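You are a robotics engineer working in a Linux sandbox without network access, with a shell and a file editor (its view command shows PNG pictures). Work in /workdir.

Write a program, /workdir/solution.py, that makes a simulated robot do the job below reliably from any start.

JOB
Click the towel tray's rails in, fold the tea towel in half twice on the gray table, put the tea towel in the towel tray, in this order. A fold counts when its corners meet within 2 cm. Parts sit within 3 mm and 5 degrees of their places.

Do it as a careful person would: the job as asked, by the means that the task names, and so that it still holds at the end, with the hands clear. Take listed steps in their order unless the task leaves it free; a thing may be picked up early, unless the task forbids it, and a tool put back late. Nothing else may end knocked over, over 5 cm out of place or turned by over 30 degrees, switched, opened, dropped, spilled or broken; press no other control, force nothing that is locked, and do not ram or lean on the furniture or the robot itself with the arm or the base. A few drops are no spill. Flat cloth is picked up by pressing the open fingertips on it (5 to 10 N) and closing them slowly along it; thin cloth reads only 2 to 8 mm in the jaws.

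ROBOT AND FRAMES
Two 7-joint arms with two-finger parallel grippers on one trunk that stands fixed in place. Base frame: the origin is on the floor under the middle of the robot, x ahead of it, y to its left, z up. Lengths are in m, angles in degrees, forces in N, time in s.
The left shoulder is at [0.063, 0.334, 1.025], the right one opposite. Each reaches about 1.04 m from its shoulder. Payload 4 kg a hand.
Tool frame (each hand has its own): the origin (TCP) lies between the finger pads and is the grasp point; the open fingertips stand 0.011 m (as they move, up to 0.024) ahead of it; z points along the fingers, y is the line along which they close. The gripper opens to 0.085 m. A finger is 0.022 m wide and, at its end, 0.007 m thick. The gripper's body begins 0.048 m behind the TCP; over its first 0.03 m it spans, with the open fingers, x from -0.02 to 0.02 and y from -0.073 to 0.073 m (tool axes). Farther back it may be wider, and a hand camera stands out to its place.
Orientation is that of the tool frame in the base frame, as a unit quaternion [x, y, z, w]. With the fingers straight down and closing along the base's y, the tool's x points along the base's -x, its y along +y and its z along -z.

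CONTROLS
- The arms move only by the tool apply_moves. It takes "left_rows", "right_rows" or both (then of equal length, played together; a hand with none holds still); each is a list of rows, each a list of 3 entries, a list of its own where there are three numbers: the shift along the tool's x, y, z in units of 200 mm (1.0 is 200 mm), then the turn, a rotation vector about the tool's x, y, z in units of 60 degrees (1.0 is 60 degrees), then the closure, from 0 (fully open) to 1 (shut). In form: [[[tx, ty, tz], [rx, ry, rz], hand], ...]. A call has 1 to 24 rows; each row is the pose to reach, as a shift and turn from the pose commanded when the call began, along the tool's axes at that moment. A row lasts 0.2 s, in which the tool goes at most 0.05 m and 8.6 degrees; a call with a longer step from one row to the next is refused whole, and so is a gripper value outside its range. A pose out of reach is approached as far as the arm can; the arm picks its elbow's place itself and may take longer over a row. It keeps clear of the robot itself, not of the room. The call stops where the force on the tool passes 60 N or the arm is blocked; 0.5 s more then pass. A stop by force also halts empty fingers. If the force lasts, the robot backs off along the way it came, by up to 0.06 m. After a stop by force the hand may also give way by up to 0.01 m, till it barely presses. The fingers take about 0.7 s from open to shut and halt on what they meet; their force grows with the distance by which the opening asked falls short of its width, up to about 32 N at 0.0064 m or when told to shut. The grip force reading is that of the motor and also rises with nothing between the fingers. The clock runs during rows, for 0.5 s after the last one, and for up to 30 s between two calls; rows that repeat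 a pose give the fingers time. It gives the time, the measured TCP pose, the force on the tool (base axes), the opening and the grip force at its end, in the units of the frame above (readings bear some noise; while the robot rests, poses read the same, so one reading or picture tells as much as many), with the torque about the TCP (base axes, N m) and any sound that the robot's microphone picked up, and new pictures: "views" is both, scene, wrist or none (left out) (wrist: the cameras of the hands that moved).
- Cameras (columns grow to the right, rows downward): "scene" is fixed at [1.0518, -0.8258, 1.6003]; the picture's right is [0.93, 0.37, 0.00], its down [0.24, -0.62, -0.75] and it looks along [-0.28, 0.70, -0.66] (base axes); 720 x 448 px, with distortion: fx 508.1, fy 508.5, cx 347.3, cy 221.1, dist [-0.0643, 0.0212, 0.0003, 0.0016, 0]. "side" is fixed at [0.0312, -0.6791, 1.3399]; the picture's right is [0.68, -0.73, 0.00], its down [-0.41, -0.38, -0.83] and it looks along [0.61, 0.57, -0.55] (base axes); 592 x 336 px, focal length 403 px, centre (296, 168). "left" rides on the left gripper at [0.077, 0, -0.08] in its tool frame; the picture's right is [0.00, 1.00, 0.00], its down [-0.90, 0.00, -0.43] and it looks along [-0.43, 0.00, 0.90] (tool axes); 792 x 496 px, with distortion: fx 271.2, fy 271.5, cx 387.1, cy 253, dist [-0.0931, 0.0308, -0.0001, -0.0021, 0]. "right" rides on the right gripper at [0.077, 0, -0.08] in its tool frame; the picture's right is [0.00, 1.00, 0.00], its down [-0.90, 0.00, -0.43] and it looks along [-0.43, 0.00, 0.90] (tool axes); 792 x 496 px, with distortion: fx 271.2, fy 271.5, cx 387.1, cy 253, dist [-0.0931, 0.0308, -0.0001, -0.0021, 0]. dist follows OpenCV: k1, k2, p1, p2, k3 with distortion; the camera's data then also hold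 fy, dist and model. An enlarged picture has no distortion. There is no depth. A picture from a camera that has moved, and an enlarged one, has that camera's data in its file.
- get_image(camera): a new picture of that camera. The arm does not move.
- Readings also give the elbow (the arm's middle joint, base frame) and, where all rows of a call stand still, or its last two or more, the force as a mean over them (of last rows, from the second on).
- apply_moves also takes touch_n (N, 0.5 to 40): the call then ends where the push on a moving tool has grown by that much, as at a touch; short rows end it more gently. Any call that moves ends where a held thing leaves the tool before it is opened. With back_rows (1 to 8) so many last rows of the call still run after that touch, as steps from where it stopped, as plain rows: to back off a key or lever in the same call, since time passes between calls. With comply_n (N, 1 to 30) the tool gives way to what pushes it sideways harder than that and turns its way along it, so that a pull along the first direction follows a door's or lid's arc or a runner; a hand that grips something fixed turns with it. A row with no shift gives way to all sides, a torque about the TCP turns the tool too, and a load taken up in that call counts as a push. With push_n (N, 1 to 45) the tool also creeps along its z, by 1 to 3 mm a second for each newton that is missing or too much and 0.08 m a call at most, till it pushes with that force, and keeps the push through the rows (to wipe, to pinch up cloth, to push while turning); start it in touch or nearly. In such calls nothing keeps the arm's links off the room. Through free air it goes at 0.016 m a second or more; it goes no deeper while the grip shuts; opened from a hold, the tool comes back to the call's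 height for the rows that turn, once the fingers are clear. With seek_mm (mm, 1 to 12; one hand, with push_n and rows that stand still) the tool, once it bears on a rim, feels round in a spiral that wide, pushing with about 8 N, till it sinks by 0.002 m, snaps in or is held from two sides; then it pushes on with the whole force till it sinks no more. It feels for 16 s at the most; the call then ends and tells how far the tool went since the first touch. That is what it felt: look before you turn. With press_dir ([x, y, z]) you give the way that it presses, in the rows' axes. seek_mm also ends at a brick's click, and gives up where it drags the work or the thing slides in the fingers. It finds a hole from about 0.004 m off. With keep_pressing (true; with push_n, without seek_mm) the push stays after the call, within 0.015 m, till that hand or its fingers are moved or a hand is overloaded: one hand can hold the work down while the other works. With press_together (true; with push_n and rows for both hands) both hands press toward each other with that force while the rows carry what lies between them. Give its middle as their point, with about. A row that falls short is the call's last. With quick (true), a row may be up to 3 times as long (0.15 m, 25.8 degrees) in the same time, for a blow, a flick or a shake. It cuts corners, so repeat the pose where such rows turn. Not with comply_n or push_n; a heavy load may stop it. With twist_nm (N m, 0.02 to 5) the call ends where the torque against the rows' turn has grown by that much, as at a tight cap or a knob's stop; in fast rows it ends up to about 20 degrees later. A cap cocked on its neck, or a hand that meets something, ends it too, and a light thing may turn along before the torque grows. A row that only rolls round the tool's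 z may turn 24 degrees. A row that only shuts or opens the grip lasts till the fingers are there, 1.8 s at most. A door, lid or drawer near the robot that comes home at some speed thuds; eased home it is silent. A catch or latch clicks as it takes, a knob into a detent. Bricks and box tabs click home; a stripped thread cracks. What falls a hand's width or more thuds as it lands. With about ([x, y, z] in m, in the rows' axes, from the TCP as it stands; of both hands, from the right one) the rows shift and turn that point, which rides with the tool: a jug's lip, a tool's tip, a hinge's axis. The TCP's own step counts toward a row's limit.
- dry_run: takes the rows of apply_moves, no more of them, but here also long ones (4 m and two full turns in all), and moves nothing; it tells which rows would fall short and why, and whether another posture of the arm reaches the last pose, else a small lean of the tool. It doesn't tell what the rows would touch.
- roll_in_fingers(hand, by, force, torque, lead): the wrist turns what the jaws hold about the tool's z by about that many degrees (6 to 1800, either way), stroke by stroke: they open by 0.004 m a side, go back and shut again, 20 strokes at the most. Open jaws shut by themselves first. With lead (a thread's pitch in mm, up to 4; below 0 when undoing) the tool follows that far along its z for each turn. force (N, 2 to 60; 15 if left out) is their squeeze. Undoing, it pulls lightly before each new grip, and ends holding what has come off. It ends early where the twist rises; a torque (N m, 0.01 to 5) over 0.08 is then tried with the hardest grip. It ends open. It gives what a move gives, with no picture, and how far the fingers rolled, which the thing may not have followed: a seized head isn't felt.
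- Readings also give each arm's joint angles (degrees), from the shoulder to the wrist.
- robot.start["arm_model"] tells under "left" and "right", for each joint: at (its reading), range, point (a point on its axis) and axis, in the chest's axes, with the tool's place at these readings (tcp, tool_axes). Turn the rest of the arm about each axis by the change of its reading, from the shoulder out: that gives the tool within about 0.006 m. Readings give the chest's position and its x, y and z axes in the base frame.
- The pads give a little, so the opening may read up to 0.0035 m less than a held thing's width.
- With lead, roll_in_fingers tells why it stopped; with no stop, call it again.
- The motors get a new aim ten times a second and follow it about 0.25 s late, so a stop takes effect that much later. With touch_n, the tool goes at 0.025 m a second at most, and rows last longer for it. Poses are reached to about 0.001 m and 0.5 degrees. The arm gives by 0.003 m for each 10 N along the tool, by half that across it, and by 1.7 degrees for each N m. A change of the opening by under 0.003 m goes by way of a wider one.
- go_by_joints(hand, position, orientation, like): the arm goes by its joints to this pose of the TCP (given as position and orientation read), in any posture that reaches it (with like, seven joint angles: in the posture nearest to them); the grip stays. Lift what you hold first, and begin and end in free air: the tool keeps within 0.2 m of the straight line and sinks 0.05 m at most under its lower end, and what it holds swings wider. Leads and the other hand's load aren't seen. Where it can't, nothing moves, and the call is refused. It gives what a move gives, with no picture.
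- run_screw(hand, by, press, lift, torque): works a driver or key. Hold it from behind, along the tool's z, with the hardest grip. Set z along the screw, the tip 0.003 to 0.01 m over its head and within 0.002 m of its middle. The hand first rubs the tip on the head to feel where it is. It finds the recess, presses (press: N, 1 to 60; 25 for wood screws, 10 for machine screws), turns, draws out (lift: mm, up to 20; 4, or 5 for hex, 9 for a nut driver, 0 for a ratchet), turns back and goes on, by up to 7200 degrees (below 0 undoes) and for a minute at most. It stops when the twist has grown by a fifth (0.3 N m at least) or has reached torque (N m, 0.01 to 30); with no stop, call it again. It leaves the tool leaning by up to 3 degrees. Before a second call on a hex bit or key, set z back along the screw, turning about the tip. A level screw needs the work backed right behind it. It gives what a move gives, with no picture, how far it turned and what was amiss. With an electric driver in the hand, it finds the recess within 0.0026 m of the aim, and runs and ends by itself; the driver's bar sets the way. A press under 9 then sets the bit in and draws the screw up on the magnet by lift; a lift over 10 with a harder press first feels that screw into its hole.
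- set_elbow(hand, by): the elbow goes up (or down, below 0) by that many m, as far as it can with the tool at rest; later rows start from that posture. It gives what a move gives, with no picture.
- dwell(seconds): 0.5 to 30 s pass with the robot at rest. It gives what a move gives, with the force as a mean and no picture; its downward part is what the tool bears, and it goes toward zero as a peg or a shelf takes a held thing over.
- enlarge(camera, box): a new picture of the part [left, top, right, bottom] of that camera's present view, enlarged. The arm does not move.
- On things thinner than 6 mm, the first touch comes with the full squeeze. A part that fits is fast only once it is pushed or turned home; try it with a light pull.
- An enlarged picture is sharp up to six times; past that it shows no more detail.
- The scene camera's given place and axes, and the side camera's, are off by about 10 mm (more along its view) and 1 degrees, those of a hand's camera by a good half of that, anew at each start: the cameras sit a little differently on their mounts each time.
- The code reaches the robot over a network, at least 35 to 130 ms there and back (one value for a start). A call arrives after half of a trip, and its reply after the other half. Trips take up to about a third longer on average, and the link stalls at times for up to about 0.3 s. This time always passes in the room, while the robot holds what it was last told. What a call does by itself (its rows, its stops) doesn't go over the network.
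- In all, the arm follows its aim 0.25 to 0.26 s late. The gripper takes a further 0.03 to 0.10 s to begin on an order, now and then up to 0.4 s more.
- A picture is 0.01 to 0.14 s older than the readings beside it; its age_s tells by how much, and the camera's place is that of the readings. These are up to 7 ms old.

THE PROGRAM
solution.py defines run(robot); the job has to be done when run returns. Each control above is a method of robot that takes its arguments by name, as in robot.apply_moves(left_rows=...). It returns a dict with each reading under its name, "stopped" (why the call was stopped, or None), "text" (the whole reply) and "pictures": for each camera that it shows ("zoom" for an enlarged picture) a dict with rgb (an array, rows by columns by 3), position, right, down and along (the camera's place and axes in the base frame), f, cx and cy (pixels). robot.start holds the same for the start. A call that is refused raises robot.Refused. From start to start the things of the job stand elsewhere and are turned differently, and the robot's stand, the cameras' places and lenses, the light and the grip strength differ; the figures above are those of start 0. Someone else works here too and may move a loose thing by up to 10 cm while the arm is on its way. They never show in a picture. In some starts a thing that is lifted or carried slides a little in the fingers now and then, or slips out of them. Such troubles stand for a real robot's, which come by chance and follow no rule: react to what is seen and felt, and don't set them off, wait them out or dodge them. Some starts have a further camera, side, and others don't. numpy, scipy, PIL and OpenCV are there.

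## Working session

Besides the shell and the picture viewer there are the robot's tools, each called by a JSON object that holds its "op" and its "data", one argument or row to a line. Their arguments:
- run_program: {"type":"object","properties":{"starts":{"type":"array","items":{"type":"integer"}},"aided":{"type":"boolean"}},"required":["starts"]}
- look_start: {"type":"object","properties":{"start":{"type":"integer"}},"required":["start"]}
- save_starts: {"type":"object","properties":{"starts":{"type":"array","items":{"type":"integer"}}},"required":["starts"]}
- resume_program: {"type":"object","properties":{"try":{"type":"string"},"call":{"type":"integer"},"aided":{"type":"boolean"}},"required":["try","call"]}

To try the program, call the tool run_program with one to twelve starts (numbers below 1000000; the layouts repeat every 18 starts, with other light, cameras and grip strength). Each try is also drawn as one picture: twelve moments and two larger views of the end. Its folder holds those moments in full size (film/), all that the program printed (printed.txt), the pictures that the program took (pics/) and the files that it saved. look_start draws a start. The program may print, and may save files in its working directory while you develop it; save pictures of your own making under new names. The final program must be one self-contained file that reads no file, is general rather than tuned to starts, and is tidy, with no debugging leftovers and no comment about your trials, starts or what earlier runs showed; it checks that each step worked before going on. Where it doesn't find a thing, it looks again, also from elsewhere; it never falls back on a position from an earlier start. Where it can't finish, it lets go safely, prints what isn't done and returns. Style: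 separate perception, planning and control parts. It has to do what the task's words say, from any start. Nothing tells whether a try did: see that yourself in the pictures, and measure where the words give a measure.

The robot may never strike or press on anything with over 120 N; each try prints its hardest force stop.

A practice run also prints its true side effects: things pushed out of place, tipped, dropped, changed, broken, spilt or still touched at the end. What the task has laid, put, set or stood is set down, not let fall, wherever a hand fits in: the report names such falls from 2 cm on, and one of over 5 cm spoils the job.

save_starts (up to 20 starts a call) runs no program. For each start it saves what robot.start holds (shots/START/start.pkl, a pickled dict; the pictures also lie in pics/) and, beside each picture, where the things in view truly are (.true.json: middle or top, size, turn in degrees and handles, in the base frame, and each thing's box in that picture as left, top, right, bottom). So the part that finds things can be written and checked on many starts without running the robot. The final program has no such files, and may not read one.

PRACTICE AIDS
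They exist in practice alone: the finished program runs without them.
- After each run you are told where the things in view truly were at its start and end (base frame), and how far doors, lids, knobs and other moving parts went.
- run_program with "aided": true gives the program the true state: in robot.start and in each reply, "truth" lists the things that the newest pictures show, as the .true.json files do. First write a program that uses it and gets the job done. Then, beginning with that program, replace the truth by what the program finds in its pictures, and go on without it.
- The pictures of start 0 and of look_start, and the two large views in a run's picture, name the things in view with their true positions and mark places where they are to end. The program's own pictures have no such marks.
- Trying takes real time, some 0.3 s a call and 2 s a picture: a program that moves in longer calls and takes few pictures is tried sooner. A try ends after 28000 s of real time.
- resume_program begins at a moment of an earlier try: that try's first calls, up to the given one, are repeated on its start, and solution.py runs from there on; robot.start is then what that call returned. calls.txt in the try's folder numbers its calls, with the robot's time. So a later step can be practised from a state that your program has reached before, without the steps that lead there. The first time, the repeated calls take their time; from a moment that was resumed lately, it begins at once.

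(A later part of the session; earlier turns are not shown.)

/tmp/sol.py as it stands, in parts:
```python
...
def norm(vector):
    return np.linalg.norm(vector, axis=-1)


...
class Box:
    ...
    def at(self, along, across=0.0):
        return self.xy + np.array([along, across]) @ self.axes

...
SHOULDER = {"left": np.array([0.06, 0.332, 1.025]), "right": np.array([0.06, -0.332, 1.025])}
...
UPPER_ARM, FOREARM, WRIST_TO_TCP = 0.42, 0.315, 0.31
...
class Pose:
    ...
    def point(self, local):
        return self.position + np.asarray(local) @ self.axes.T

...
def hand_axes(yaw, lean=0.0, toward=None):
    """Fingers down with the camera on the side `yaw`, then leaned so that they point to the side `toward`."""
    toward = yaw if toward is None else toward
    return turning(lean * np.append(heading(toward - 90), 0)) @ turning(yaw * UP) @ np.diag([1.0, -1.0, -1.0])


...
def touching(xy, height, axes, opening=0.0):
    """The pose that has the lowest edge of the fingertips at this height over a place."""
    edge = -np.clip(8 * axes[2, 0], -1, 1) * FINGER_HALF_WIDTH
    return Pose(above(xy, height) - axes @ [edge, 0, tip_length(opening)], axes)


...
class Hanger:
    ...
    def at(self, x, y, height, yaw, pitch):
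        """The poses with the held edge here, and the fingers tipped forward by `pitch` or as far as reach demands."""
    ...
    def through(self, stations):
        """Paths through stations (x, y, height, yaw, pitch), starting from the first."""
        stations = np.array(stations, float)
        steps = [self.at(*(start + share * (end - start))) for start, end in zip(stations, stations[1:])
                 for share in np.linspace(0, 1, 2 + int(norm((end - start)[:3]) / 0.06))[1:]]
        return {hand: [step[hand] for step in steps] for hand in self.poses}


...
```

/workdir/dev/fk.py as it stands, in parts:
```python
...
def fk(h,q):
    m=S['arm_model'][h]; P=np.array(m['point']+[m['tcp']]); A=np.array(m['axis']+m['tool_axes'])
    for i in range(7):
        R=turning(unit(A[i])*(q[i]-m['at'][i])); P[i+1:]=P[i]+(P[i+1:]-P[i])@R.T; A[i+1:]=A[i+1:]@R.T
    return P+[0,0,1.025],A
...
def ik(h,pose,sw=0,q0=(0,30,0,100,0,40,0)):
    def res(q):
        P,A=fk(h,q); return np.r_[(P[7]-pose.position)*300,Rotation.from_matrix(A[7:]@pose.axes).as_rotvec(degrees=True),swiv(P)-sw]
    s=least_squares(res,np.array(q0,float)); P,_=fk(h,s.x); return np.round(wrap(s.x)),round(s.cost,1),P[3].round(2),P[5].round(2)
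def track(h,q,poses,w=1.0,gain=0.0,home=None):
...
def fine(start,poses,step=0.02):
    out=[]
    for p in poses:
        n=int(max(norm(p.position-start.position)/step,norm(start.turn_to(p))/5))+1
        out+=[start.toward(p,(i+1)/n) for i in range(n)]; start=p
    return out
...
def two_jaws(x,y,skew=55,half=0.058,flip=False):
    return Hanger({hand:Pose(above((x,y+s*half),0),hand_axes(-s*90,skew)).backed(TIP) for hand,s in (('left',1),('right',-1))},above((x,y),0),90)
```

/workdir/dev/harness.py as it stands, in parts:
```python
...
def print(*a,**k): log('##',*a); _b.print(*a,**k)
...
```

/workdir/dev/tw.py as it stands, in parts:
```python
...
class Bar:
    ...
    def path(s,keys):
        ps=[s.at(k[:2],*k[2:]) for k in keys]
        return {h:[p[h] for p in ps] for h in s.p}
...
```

View /workdir/v/m.png

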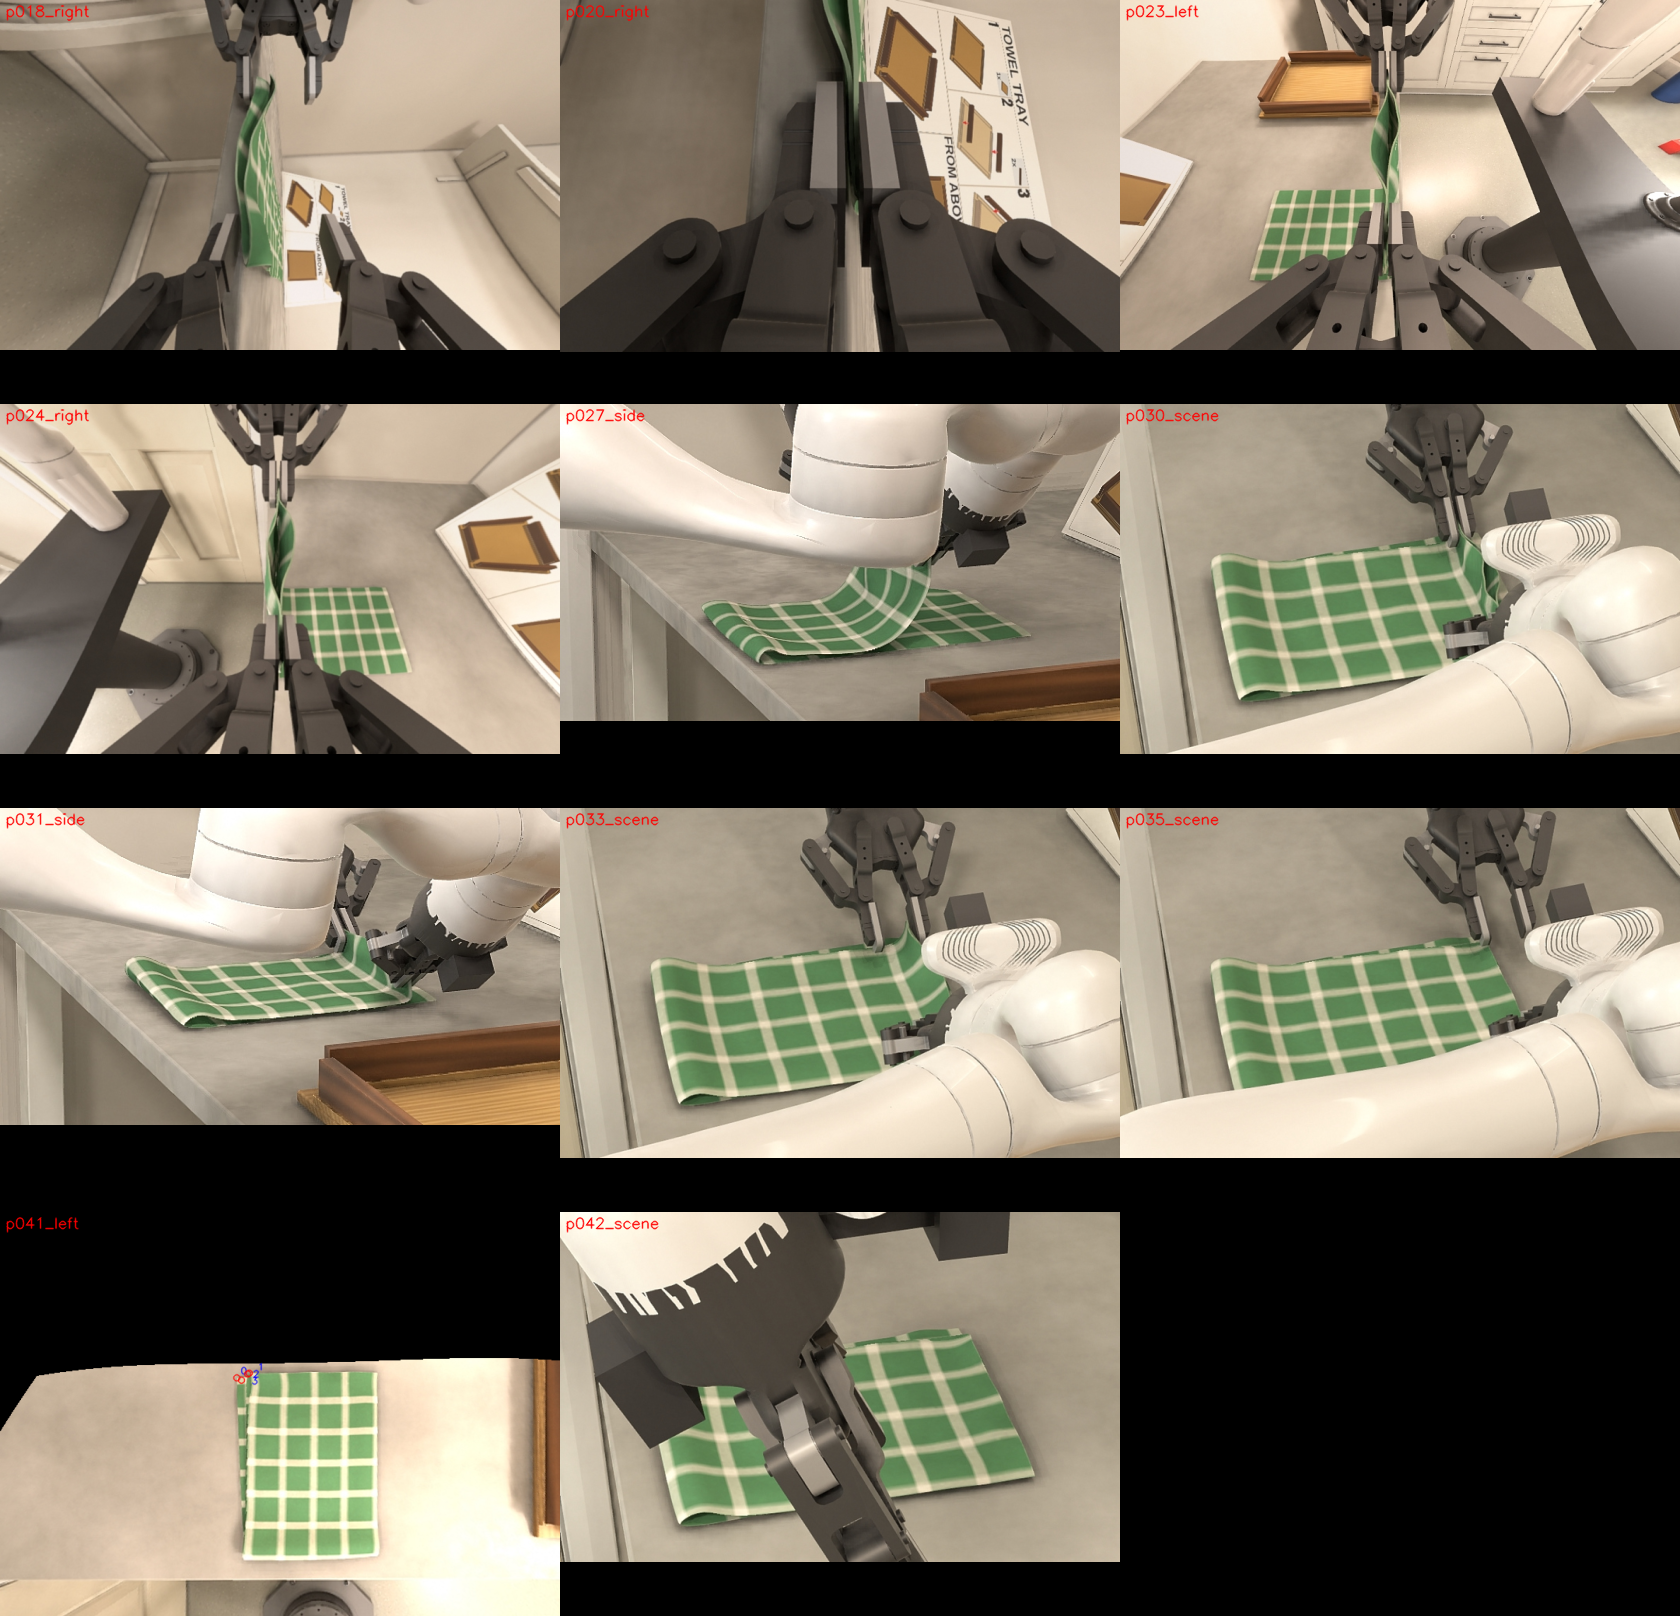

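```bash
cd /workdir && cut -c1-300 runs/070_start15/log.txt | sed 's/, /,/g' | grep -v towel | sed -n 18,34p; cat > dev/p_e6.py <<'E'
import sys; sys.path.insert(0,'dev')
from fk import *
x=0.484
for y in (0.01,0.03,0.08):
  hg=two_jaws(x,y,55)
  st=[(x+0.2,y,0.325,90,85),(x - 0.025, y, 0.095, 90, 85),(x - 0.03, y, -0.005, 90, 85),(x , y, -0.005, 90, 85),(x, y, 0.022, 90, 85),(x, y, -0.002, 90, 85),(x-0.015,y,0.04,90,55),(x-0.035,y,0.10,90,20),(0.42,y,0.17,90,0),(0.44,y,0.235,90,0),(0.52,y,0.235,90,0),(0.66,y,0.08,90,0),(0.77,y,0.022,90,0)]
  for h,like,park,sws in (('left',[0,38,0,108,65,-75,50],[7,13,9,97,-3,44,3],(-16,-8,0)),('right',[-3,38,-8,108,58,-70,55],[3,14,20,96,-16,46,24],(-12,-4,4,12))):
     for sw in sws:
        p0=hg.at(*st[0])[h]; q=ik(h,p0,sw,like)[0]
        Q=np.array(track(h,q,fine(p0,hg.through(st)[h]))); E=np.array([fk(h,q)[0][3] for q in Q])
        print(y,h,sw,q,'min',Q.min(0).round(),'max',Q.max(0).round(),'elbow y',E[:,1].min().round(2),E[:,1].max().round(2))
for y in (0.01,0.03,0.08):
  for lean in (24,28,32):
    p=touching(np.array([0.704+0.15,y]),0,hand_axes(-30,lean)); print(y,lean,norm(p.point([0,0,-WRIST_TO_TCP])-SHOULDER['left']).round(3))
E
python dev/p_e6.py | sed 's/\. / /g; s/\.\]/]/g; s/  */ /g'
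```

```text
10 t=698/44  L [0.5802,0.3331,1.0371] F[-0.4,-0.4,-0.3] g0.0856 J[5,13,8,98,-4,43,5] 
11 t=699/45  L [0.5802,0.3329,1.037] F[-0.5,-0.5,0.5] g0.0502 J[5,13,8,98,-4,43,5] | R [0.58,-0.4192,1.039] F[-0.5,0.0,-0.8] g0.0499 J[3,14,21,97,-17,46,25] 
12 t=706/48  L [0.6748,0.0938,1.066] F[-0.6,-0.1,0.0] g0.0502 J[-1,39,0,107,63,-70,57] 
13 t=712/52  R [0.6751,-0.0548,1.0658] F[-0.1,-0.8,0.6] g0.0499 J[-1,40,-6,107,59,-65,60] 
14 t=718/56  L [0.4499,0.0948,0.8351] F[-0.9,-0.1,0.3] g0.0502 J[-11,81,-6,138,65,-98,124] | R [0.4512,-0.0568,0.8359] F[0.0,-0.6,-0.7] g0.0499 J[-5,82,-11,138,57,-99,126] 
elbow [0.4647,0.4187,1.0853] 9.852698974080976
15 t=720/57  L [0.4455,0.094,0.735] F[0.1,-0.4,-0.7] g0.0499 J[-11,96,-5,125,68,-99,126] | R [0.4458,-0.0571,0.7347] F[-0.3,-0.1,0.2] g0.0499 J[-8,97,-11,125,62,-97,129] 
elbow [0.4658,0.4198,0.9787] 10.339057090183204
16 t=721/59  L [0.4749,0.0938,0.7353] F[-0.3,0.4,-0.9] g0.0505 J[-11,93,-5,122,66,-96,120] | R [0.4761,-0.057,0.7351] F[-0.2,0.5,0.3] g0.0499 J[-8,94,-11,122,61,-94,123] 
elbow [0.4727,0.415,1.0009] 10.180087969926117
17 t=722/61  L [0.4745,0.0938,0.7642] F[0.0,1.1,-0.6] g0.0505 J[-11,89,-6,126,65,-96,120] | R [0.4745,-0.0573,0.7637] F[0.5,1.6,-0.1] g0.0499 J[-8,90,-12,126,60,-93,124] 
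elbow [0.4683,0.4175,1.0289] 10.776688956866613
19 t=725/70  L [0.4719,0.0968,0.7421] F[-0.3,-0.1,6.4] g0.003 J[-11,92,-5,123,67,-97,121] | R [0.4713,-0.0596,0.7419] F[0.3,-0.4,6.1] g0.0031 J[-9,94,-11,123,62,-94,124] 
21 t=730/92  L [0.4663,0.0976,0.9872] F[1.4,0.1,0.2] g0.0029 J[-12,28,-13,109,121,-61,-50] | R [0.4668,-0.0583,0.9883] F[-0.1,0.2,0.5] g0.0031 J[-41,74,-98,108,46,42,33] 
22 t=732/98  L [0.5197,0.0975,0.9878] F[-0.3,0.6,-0.5] g0.0029 J[-10,33,-12,99,123,-63,-55] | R [0.5201,-0.0594,0.9883] F[0.5,-0.1,-0.1] g0.0031 J[-37,76,-97,97,44,48,39] 
24 get_image right 
## [array([[ 0.7601,-0.055 ],
0.01 left -16 [ 16 41 26 109 57 -84 50] min [ 5 26 14 33 52 -129 -65] max [ 19 98 28 140 110 -71 110] elbow y 0.23 0.3
0.01 left -8 [ 8 40 14 109 60 -78 54] min [ 3 25 8 32 56 -120 -65] max [ 10 96 16 140 113 -63 117] elbow y 0.29 0.32
0.01 left 0 [ -1 40 1 109 62 -71 58] min [ -3 25 -2 32 57 -111 -67] max [ 0 96 5 140 117 -55 123] elbow y 0.33 0.35
0.01 right -12 [-11 41 -17 108 62 -61 64] min [ -19 27 -27 32 53 -101 -71] max [ -2 97 -8 140 133 -36 128] elbow y -0.43 -0.35
0.01 right -4 [ -2 40 -5 108 60 -67 60] min [ -7 25 -12 32 54 -109 -69] max [ 0 96 -1 140 123 -47 124] elbow y -0.37 -0.33
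0.01 right 4 [ 6 40 7 109 59 -73 56] min [ 2 25 2 32 53 -117 -67] max [ 7 96 8 140 115 -56 118] elbow y -0.32 -0.28
0.01 right 12 [ 14 41 20 109 56 -79 52] min [ 5 25 10 33 50 -126 -66] max [ 15 97 20 140 110 -64 111] elbow y -0.3 -0.23
0.03 left -16 [ 13 42 26 109 59 -85 50] min [ 3 27 14 32 57 -127 -64] max [ 18 98 32 140 111 -74 113] elbow y 0.26 0.31
0.03 left -8 [ 5 40 14 109 62 -79 54] min [ 1 26 8 32 59 -118 -65] max [ 9 96 19 140 113 -66 119] elbow y 0.3 0.33
0.03 left 0 [ -3 40 1 108 64 -73 57] min [ -6 25 1 32 61 -109 -66] max [ 0 96 8 140 117 -58 123] elbow y 0.33 0.38
0.03 right -12 [ -8 41 -17 108 59 -60 66] min [ -19 28 -34 31 49 -104 -72] max [ -1 97 -8 139 136 -32 127] elbow y -0.43 -0.34
0.03 right -4 [ 0 40 -5 108 58 -66 61] min [ -7 26 -16 32 50 -111 -70] max [ 5 96 -3 139 126 -44 122] elbow y -0.37 -0.3
0.03 right 4 [ 9 40 7 109 56 -72 57] min [ 3 25 -2 32 49 -119 -68] max [ 12 96 7 140 116 -53 116] elbow y -0.32 -0.25
0.03 right 12 [ 17 41 20 109 54 -78 53] min [ 6 25 9 32 45 -127 -67] max [ 19 96 20 140 110 -61 108] elbow y -0.29 -0.2
0.08 left -16 [ 6 42 25 108 65 -89 49] min [ -3 29 16 34 64 -121 -59] max [ 16 97 39 138 114 -80 117] elbow y 0.27 0.36
0.08 left -8 [ -2 41 13 107 68 -82 52] min [ -10 27 9 34 67 -111 -60] max [ 7 95 26 138 117 -72 121] elbow y 0.31 0.41
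0.08 left 0 [-10 40 1 107 71 -75 55] min [ -18 26 1 34 69 -102 -60] max [ -1 94 14 138 119 -64 123] elbow y 0.34 0.46
0.08 right -12 [ -1 42 -17 107 53 -57 68] min [ -34 42 -101 32 39 -109 1] max [ 9 100 -9 137 84 66 123] elbow y -0.56 -0.27
0.08 right -4 [ 7 40 -5 107 52 -63 63] min [ -8 28 -29 33 40 -115 -71] max [ 16 95 -4 138 131 -33 116] elbow y -0.38 -0.22
0.08 right 4 [ 15 40 7 107 50 -68 58] min [ 4 26 -12 33 39 -121 -69] max [ 22 94 7 138 121 -44 108] elbow y -0.32 -0.17
0.08 right 12 [ 23 41 20 108 49 -74 53] min [ 9 26 4 34 32 -126 -67] max [ 29 95 19 138 110 -54 100] elbow y -0.29 -0.13
0.01 24 0.733
0.01 28 0.712
0.01 32 0.691
0.03 24 0.726
0.03 28 0.705
0.03 32 0.685
0.08 24 0.711
0.08 28 0.69
0.08 32 0.67
```

```bash
cd /workdir && cat > dev/p_e6b.py <<'E'
import sys; sys.path.insert(0,'dev')
from fk import *
x=0.484
for y in (-0.02,0.01,0.03,0.08):
 for skew in (55,62):
  for pitch in (85,75):
    hg=two_jaws(x,y,skew); out=[]
    for h,like,sg in (('left',[-11,89,-6,126,65,-96,120],1),('right',[-8,90,-12,126,60,-93,124],-1)):
        p0=hg.at(x-0.03,y,0.02,90,pitch)[h]
        for sw in range(-20,30,2):
            q,c,e,w=ik(h,p0,sg*sw,like)
            if q[5]>-98.5: break
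        out+=[h,sw,int(q[3]),e[1],w[1]]
    print(y,skew,pitch,*out)
E
python dev/p_e6b.py
```

```text
-0.02 55 85 left 22 130 0.4 0.31 right 12 130 -0.43 -0.35
-0.02 55 75 left 14 134 0.36 0.31 right 6 134 -0.4 -0.35
-0.02 62 85 left 8 126 0.37 0.33 right 2 126 -0.41 -0.37
-0.02 62 75 left 2 129 0.34 0.33 right -2 129 -0.39 -0.37
0.01 55 85 left 14 130 0.42 0.34 right 20 130 -0.41 -0.32
0.01 55 75 left 8 134 0.39 0.34 right 12 134 -0.37 -0.32
0.01 62 85 left 4 126 0.4 0.36 right 6 126 -0.38 -0.34
0.01 62 75 left -2 129 0.37 0.36 right 2 129 -0.36 -0.34
0.03 55 85 left 10 130 0.44 0.36 right 24 130 -0.39 -0.3
0.03 55 75 left 4 134 0.41 0.36 right 16 134 -0.35 -0.3
0.03 62 85 left 0 125 0.42 0.38 right 10 126 -0.37 -0.32
0.03 62 75 left -4 128 0.39 0.38 right 4 129 -0.33 -0.32
0.08 55 85 left 0 129 0.48 0.41 right 28 129 -0.32 -0.25
0.08 55 75 left -4 133 0.46 0.41 right 24 132 -0.3 -0.25
0.08 62 85 left -6 123 0.46 0.43 right 16 125 -0.31 -0.27
0.08 62 75 left -10 126 0.44 0.43 right 10 128 -0.28 -0.27
```

```bash
cd /workdir && cp -r src src_v2 && cat src/72_rails.py && sed -n 1,130p src/20_view.py
```

```text
class RailHandling:
    """Takes, carries, turns over and sets down one rail at a time."""

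    def __init__(self, bench):
        self.bench, self.arms = bench, bench.arms
        self.grip = self.rail = None
        self.upper_edge = np.zeros(2)

    def holding(self):
        return self.grip is not None and self.arms.gap(self.grip.hand) > RAIL_THICKNESS - 0.005

    def grips(self, hand, rail, **options):
        return rail_grips(hand, rail, [self.bench.tray, *self.bench.rails_besides(rail)], self.bench.table, **options)

    def _hand_for(self, rail):
        """The nearer hand, unless only the other one can take the rail."""
        return min(HANDS, key=lambda hand: (not self.grips(hand, rail), norm(rail.xy - SHOULDER[hand][:2])))

    def inspect(self, hand, rail):
        """Measure a standing rail from close above, just before taking it."""
        bench = self.bench
        yaw = next((grip.yaw for grip in self.grips(hand, rail)), 0.0)
        view = bench.view_from(hand, viewing_pose(hand, rail.xy, 0.05 + 0.75 * rail.length, bench.table, yaw))
        measured, quality = fit_outline([view], [view.outline(view.dark_wood)], rail, lambda box: [box], 0.009)
        if quality < 0.6 or wood_along(view, measured) < 0.85:
            raise Trouble("a rail is not where it was seen")
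        bench.forget(rail)
        return measured

    def pick(self, grip, rail):
        arms, hand, pose = self.arms, grip.hand, grip.pick_pose(rail)
        arms.grip([hand], grip.opening)
        self.bench.travel({hand: pose.raised(0.045)})
        self.bench.mind_the_wall([hand])
        arms.place(hand, pose.raised(0.035))
        if arms.try_move({hand: [pose]}, step=0.005, touch_n=4):
            arms.place(hand, pose)
        elif norm(arms.pose(hand).position - pose.position) < 0.006:
            arms.move({hand: [arms.pose(hand).raised(0.003)]})
        else:
            arms.rise([hand])
            raise Trouble("the fingers met something on the way down to a rail")
        arms.grip([hand], 0.0, rows=5)
        self.grip, self.rail = grip, rail_at(rail.xy, rail.yaw, rail.length, standing=arms.gap(hand) < RAIL_HEIGHT - 0.003)
        if not self.holding():
            self.bench.missed = rail
            raise Trouble("the fingers missed a rail")

    def carry(self, goal, hover):
        """Carry the held rail, as low as the things on the way allow, to just over its goal."""
        arms, hand = self.arms, self.grip.hand
        start = arms.aim[hand]
        lift = carrying_lift(start, goal, self.rail.length, self.bench.heights())
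        level = self.grip.pose(replace(self.rail, foot=lift)).position[2]
        lifted, over = (drawn_in(hand, pose.raised(max(level - pose.position[2], 0))) for pose in (start, goal.raised(hover)))
        clear = lifted.moved([0, min(0, self.bench.table.wall - 0.18 - lifted.position[1]), 0])
        arms.move({hand: [lifted, *swing(hand, drawn_in(hand, clear), over)]}, step=0.035, rest=1)
        if not self.holding():
            raise Trouble("a rail slipped out of the fingers")
        self.bench.mind_the_wall([hand])
        arms.move({hand: [goal.raised(hover)]}, step=0.005, touch_n=5)
        arms.place(hand, goal.raised(hover))

    def release(self):
        hand = self.grip.hand
        self.arms.grip([hand], max(self.arms.gap(hand), RAIL_THICKNESS) + 0.02, rows=4)
        self.grip = None
        self.arms.rise([hand], 0.045)

    def _resting(self, grips, rail):
        """One of these grips, a free place for the rail, and the pose that stands it there."""
        places = resting_places(rail.length, self.bench.heights() > 0, self.bench.table, rail.xy)
        for grip, place in itertools.product(grips, places):
            for goal in grip.poses_at(replace(rail, xy=place.xy, yaw=place.yaw), self.bench.table):
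                return grip, place, goal
        raise Trouble("no hand can bring a rail to a free place")

    def _lower_and_release(self, depth):
        hand = self.grip.hand
        self.arms.try_move({hand: [self.arms.aim[hand].raised(-depth)]}, step=0.004, touch_n=4)
        self.release()

    def stand_aside(self):
        _, place, goal = self._resting([self.grip], self.rail)
        self.carry(goal, 0.025)
        self._lower_and_release(0.035)
        self.bench.rails.append(place)
        return place

    def fetch(self, rail):
        """Stand a rail where the right hand can take it squarely."""
        hand = self._hand_for(rail)
        self.bench.park(other_hand(hand))
        rail = self.inspect(hand, rail)
        if not self.grips(hand, rail):
            self._draw_free(hand, rail)
            raise Trouble("a rail was hemmed in")
        self.pick(self._resting(self.grips(hand, rail)[:20], rail)[0], rail)
        return self.stand_aside()

    def retrieve(self, rail):
        """Stand a fallen rail on edge again, or else draw it to where it can be taken."""
        hand = self._hand_for(rail)
        grips = self.grips(hand, rail) + self.grips(other_hand(hand), rail)
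        if not grips:
            self._draw_free(hand, rail)
            return
        grip = min(grips, key=lambda grip: edge_turned_up(grip) @ self.upper_edge < 0)
        self.bench.park(other_hand(grip.hand))
        self.pick(grip, rail)
        if not stands(self.rail):
            self._hand_over()
        self.upper_edge = np.zeros(2)
        self.stand_aside()

    def tip_over(self, rail):
        """Lay a rail that stands upside down on its side, so that it can be taken up the right way."""
        arms, bench = self.arms, self.bench
        side = roomier_side(rail, bench.heights(), bench.table)
        for grip in self.grips("right", rail)[:1]:
            pose = grip.pick_pose(rail).raised(0.012)
            bench.travel({"right": pose.raised(0.03)}, opening=0.04)
            arms.try_move({"right": [pose, pose.moved(np.append(0.034 * side, 0))]}, step=0.005, touch_n=6)
            arms.rise(["right"])
            self.upper_edge = -side

    def _draw_free(self, hand, rail):
        bench = self.bench
        stroke = rail.xy, rail.xy + freeing_shift(rail, [bench.tray, *bench.rails_besides(rail)], bench.table)
        attitudes = sorted(stroke_attitudes(hand, stroke, bench.table), key=lambda entry: entry[0])
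        if not attitudes:
            raise Trouble("no hand can get at a rail")
        bench.drag({hand: (*stroke, attitudes[0][-1])}, step=0.005, height=rail.top + 0.005)

    def _hand_over(self):
        arms, giver = self.arms, self.grip
        upright, taker, poses = handover(giver, self.rail, self.bench.heights(), self.bench.table)
        self.carry(poses[giver.hand], 0.0)
        free_hand = taker
        try:
            arms.place(taker.hand, poses[taker.hand].backed(0.1), poses[taker.hand].backed(0.035), opening=taker.opening)
            arms.move({taker.hand: [poses[taker.hand]]}, step=0.005, touch_n=5)
            arms.grip([taker.hand], 0.0, rows=6)
            if abs(arms.gap(taker.hand) - RAIL_THICKNESS) > 0.005:
                raise Trouble("the second hand missed a rail")
            self.grip, self.rail, free_hand = taker, upright, giver
        finally:
            hand = free_hand.hand
            arms.grip([hand], 0.056, rows=3)
            arms.move({hand: [arms.aim[hand].backed(0.07), parking_pose(hand)]})

    def let_go(self):
        """Stand a rail that is still held on a free place, or else right where it is, and take the hands away."""
        with suppress(Trouble):
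            if self.holding():
                self.stand_aside()
        with suppress(Trouble):
            if self.holding():
                self._lower_and_release(self.arms.aim[self.grip.hand].position[2] - TABLE_Z - TIP)
        self.grip = None
        self.bench.clear_hands()


class TrayAssembly:
    """Clicks the four rails into the tray. The right hand fits them; the left one fetches those out of its reach."""

    ATTEMPTS = 50

    def __init__(self, bench):
        self.bench, self.arms, self.hands = bench, bench.arms, RailHandling(bench)
        self.slid = np.zeros(2)
        self.clicks = self.arms.clicks

    def run(self):
        bench = self.bench
        for _ in range(self.ATTEMPTS):
            try:
                bench.survey()
                if bench.strays:
                    self._recover_stray()
                    continue
                for index in sorted({0, 1, 2, 3} - bench.filled_seats):
                    self._fit(index)
                bench.locate_tray()
                self._slide_tray(-self.slid)
                self._check_seats()
                return
            except Trouble as trouble:
                print(f"Rails: {trouble}; looking again.")
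                self.hands.let_go()
        raise Trouble(f"only {len(bench.filled_seats)} of the 4 rails are in")

    def _check_seats(self):
        bench = self.bench
        view = bench.locate_tray()
        lost = {index for index in bench.filled_seats if wood_along(view, seats(bench.tray)[index]) < 0.3}
        bench.filled_seats -= lost
        if lost:
            raise Trouble("a rail is no longer in its slot")

    def _recover_stray(self):
        """Deal with the uppermost of the rails that do not stand on the table."""
        bench = self.bench
        bench.measure_strays()
        rail = max(bench.strays, key=lambda rail: rail.foot)
        bench.forget(rail)
        for index, seat in enumerate(seats(bench.tray)):
            if stands(rail) and norm(rail.xy - seat.xy) < 0.011 and abs(wrap(rail.yaw - seat.yaw, 180)) < 4:
                self.hands.pick(rail_grips("right", seat, [], bench.table)[0], seat)
                self._press_home(index)
                return
        self.hands.retrieve(rail)

    def _fitting_grip(self, rail, seat):
        """A grip of the right hand that can take the rail straight to its seat, if there is one."""
        return next((grip for grip in self.hands.grips("right", rail, shifts=[0])
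                     if abs(grip.lean) <= 20 and not grip.roll and grip.poses_at(seat, self.bench.table)), None)

    def _fit(self, index):
        bench, hands = self.bench, self.hands
        bench.park("left")
        self._check_seats()
        if bench.filled_seats:
            self._slide_tray(shift_into_reach(seats(bench.tray)[index]))
        fitting = [rail for rail in bench.rails if rail.length == seats(bench.tray)[index].length]
        if not fitting:
            raise Trouble("a rail was not found")
        rail = min(fitting, key=lambda rail: rail.xy[1])
        if self._fitting_grip(rail, seats(bench.tray)[index]) is None:
            rail = hands.fetch(rail)
        bench.park("left")
        bench.locate_tray()
        seat = seats(bench.tray)[index]
        rail = hands.inspect("right", rail)
        grip = self._fitting_grip(rail, seat)
        if grip is None:
            raise Trouble("a rail stands out of reach")
        hands.pick(grip, rail)
        goal = grip.poses_at(seat, bench.table)[0]
        hands.carry(goal, 0.016)
        self.arms.try_move({"right": [goal]}, step=0.002, touch_n=3)
        self._press_home(index)

    def _press_home(self, index):
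        """Feel the held rail into the slot under it, and press till it clicks."""
        arms, bench, hands = self.arms, self.bench, self.hands
        tray, touch = bench.tray, arms.pose("right").position[2]
        if arms.clicks == self.clicks and hands.holding():
            arms.press("right", 16, rows=6, seek_mm=4)
        if arms.clicks > self.clicks:
            bench.filled_seats.add(index)
            self._ease_off()
            return
        sank = arms.pose("right").position[2] < max(touch - 0.004, hands.grip.pose(seats(tray)[index]).position[2] + 0.002)
        if sank and hands.holding():
            rail = hands.stand_aside()
            bench.locate_tray()
            if norm(bench.tray.xy - tray.xy) < 0.012:
                hands.tip_over(rail)
                raise Trouble("a rail went in without a click, and is being turned over")
        raise Trouble("a rail did not click in")

    def _ease_off(self):
        self.clicks = self.arms.clicks
        self.arms.try_move({"right": [self.arms.pose("right")]})
        self.hands.release()

    def _slide_tray(self, shift):
        """Slide the tray over the table by its nearest rail, and press that rail home once more."""
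        arms, bench = self.arms, self.bench
        if norm(shift) < 0.005:
            return
        handle = min(bench.fitted, key=lambda seat: seat.xy[0])
        self.hands.pick(rail_grips("right", handle, [], bench.table)[0], handle)
        start = arms.aim["right"]
        arms.try_move({"right": [start.moved(np.append(shift, 0))]}, step=0.005, touch_n=12)
        arms.press("right", 14, rows=4)
        shift = (arms.pose("right").position - start.position)[:2]
        self.slid += shift
        bench.tray = replace(bench.tray, xy=bench.tray.xy + shift)
        self._ease_off()


# ---------------------------------------------------------------------------------------------
# Perception
# ---------------------------------------------------------------------------------------------

class View:
    """A picture with its camera, and the colour classes of its pixels."""

    def __init__(self, picture, finger_gap=None, mount_error=np.zeros(6)):
        self.given_origin = np.array(picture["position"], float)
        self.given_axes = np.array([picture["right"], picture["down"], picture["along"]], float)
        self.matrix = np.array([[picture["f"], 0, picture["cx"]],
                                [0, picture.get("fy", picture["f"]), picture["cy"]], [0, 0, 1]], float)
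        self.distortion = np.array(picture.get("dist", np.zeros(5)), float)
        self.correct(mount_error)
        self.colour = self._balanced(np.asarray(picture["rgb"], np.float32))
        smooth = cv2.GaussianBlur(self.colour, (0, 0), 0.8)
        self.hue, self.saturation, self.value = cv2.split(cv2.cvtColor(smooth, cv2.COLOR_RGB2HSV))
        self.clear = np.ones(self.hue.shape, bool) if finger_gap is None else ~self._fingers(finger_gap)

    def correct(self, mount_error):
        """Apply the camera's shift and turn on its mount, both in the camera's own axes."""
        self.origin = self.given_origin + mount_error[:3] @ self.given_axes
        self.axes = Rotation.from_rotvec(mount_error[3:], degrees=True).as_matrix().T @ self.given_axes

    def _balanced(self, rgb):
        """Scale the colours so that the gray table reads (1, 1, 1)."""
        x, y = np.meshgrid(np.linspace(0.52, 0.92, 40), np.linspace(-0.5, 0.45, 95))
        pixels, seen = self.project(np.stack([x, y, np.full_like(x, TABLE_Z)], -1), rgb.shape)
        samples = rgb[pixels[seen][:, 1].astype(int), pixels[seen][:, 0].astype(int)]
        samples = samples[(samples.min(axis=1) > 0.72 * samples.max(axis=1)) & (samples.max(axis=1) > 85)]
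        if len(samples) < 30:
            samples = rgb.reshape(-1, 3)
        level = samples.mean(axis=1, keepdims=True) + 1
        return rgb / (np.median(samples / level, axis=0) * np.median(level)).astype(np.float32)

    def _fingers(self, gap):
        """The pixels that the hand's own fingers may cover."""
        v, u = np.indices(self.hue.shape)
        x = np.abs(u - self.matrix[0, 2]) / self.matrix[0, 0]
        y = (v - self.matrix[1, 2]) / self.matrix[1, 1]
        return y > np.where(x < 5 * gap - 0.14, 0.55, 0.09 + 0.58 * np.maximum(x - 5 * gap - 0.13, 0))

    @property
    def dark_wood(self):
        hue = wrap(self.hue)
        return (hue > -10) & (hue < 28.5) & (self.saturation > np.interp(hue, [16, 28], [0.12, 0.18]))

    @property
    def light_wood(self):
        return (self.hue >= 28.5) & (self.hue < 62) & (self.saturation > 0.2)

    @property
    def greenness(self):
        """About 1 on the towel's green, and 0 on gray, white and wood."""
        red, green, blue = cv2.split(cv2.GaussianBlur(self.colour, (0, 0), 0.7))
        return np.clip((green - red) / (green + 0.1) / 0.3, 0, 1) * (green > blue - 0.02)

    def project(self, points, shape=None):
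        """Pixels of these points, and which of them lie within the picture."""
        rows, columns = (shape or self.colour.shape)[:2]
        local = (points - self.origin) @ self.axes.T
        depth = np.maximum(local[..., 2], 1e-3)
        x, y = local[..., 0] / depth, local[..., 1] / depth
        r2 = x * x + y * y
        k1, k2, p1, p2, k3 = self.distortion
        gain = 1 + r2 * (k1 + r2 * (k2 + r2 * k3))
        u = self.matrix[0, 0] * (x * gain + 2 * p1 * x * y + p2 * (r2 + 2 * x * x)) + self.matrix[0, 2]
        v = self.matrix[1, 1] * (y * gain + 2 * p2 * x * y + p1 * (r2 + 2 * y * y)) + self.matrix[1, 2]
        seen = (local[..., 2] > 0.01) & (u >= 1) & (u <= columns - 2) & (v >= 1) & (v <= rows - 2)
        return np.clip(np.stack([u, v], -1), -1e4, 1e4).astype(np.float32), seen

    def sight_lines(self, pixels):
        """Directions through these pixels, in the camera's axes."""
        flat = cv2.undistortPointsIter(np.asarray(pixels, float).reshape(-1, 1, 2), self.matrix,
                                       self.distortion, None, None, (3, 40, 1e-6)).reshape(-1, 2)
        return np.column_stack([flat, np.ones(len(flat))])

    def meet(self, lines, height):
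        """Where sight lines cross the level at this height over the table."""
        rays = lines @ self.axes
        reach = (TABLE_Z + height - self.origin[2]) / np.minimum(rays[:, 2], -1e-3)
        return self.origin[:2] + rays[:, :2] * reach[:, None]

    def sample(self, image, points):
        """The image's values at these points, and where they can be trusted."""
        pixels, seen = self.project(points)
        seen &= cv2.remap(self.clear.astype(np.uint8), pixels, None, cv2.INTER_NEAREST) > 0
        return cv2.remap(image.astype(np.float32), pixels, None, cv2.INTER_LINEAR), seen

    def covered(self, boxes, margin):
        """The pixels that these boxes cover when grown by a margin."""
        mask = np.zeros(self.hue.shape, np.uint8)
        for box in boxes:
            cuts = np.linspace(-1, 1, 9) * (box.half[0] + margin)
            for ends in zip(cuts, cuts[1:]):
                pixels, seen = self.project(np.array([above(box.at(along, side * (box.half[1] + margin)), height)
                                                      for along in ends for side in (-1, 1)
                                                      for height in (box.foot, box.top)]))
                if seen.any():
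                    cv2.fillConvexPoly(mask, np.round(cv2.convexHull(pixels)).astype(np.int32), 1)
        return mask > 0

    def outline(self, mask):
        """Sight lines along the border between a wooden thing and the bare table, finer than a pixel."""
        contours, _ = cv2.findContours(mask.astype(np.uint8), cv2.RETR_LIST, cv2.CHAIN_APPROX_NONE)
        contours = [contour[:, 0] for contour in contours if len(contour) > 60]
        if not contours:
            return np.zeros((0, 3))
        pixels = np.concatenate(contours)[:30000]
        rise_v, rise_u = np.gradient(cv2.GaussianBlur(mask.astype(np.float32), (0, 0), 1.5))
        outward = -unit(np.column_stack([rise[pixels[:, 1], pixels[:, 0]] for rise in (rise_u, rise_v)]))
        steps = np.arange(-3.5, 4.6, 0.25)
        probes = (pixels[:, None] + outward[:, None] * steps[:, None]).astype(np.float32)
        warmth = cv2.remap(cv2.GaussianBlur(self.colour[..., 0] - self.colour[..., 2], (0, 0), 0.6),
                           probes, None, cv2.INTER_LINEAR)
        clear = cv2.remap(self.clear.astype(np.uint8), probes, None, cv2.INTER_NEAREST).all(axis=1)
        inside, outside = warmth[:, :4].mean(axis=1), warmth[:, -4:].mean(axis=1)
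        good = clear & (np.abs(outside) < 0.06) & (inside - outside > 0.08)
        if not good.any():
            return np.zeros((0, 3))
        share = (warmth[good] - outside[good, None]) / (inside - outside)[good, None]
        offset = steps[0] - 0.125 + 0.25 * np.clip((share - 0.2) / 0.4, 0, 1).sum(axis=1)
        return self.sight_lines(pixels[good] + outward[good] * offset[:, None])

    def misses(self, lines, boxes):
        """By how much each sight line passes by the nearest of these boxes (below zero: through it)."""
        return np.min([box.distance(self.meet(lines, height)) for box in boxes
                       for height in np.linspace(box.foot, box.top, 2 + int((box.top - box.foot) / 0.004))], axis=0)
```

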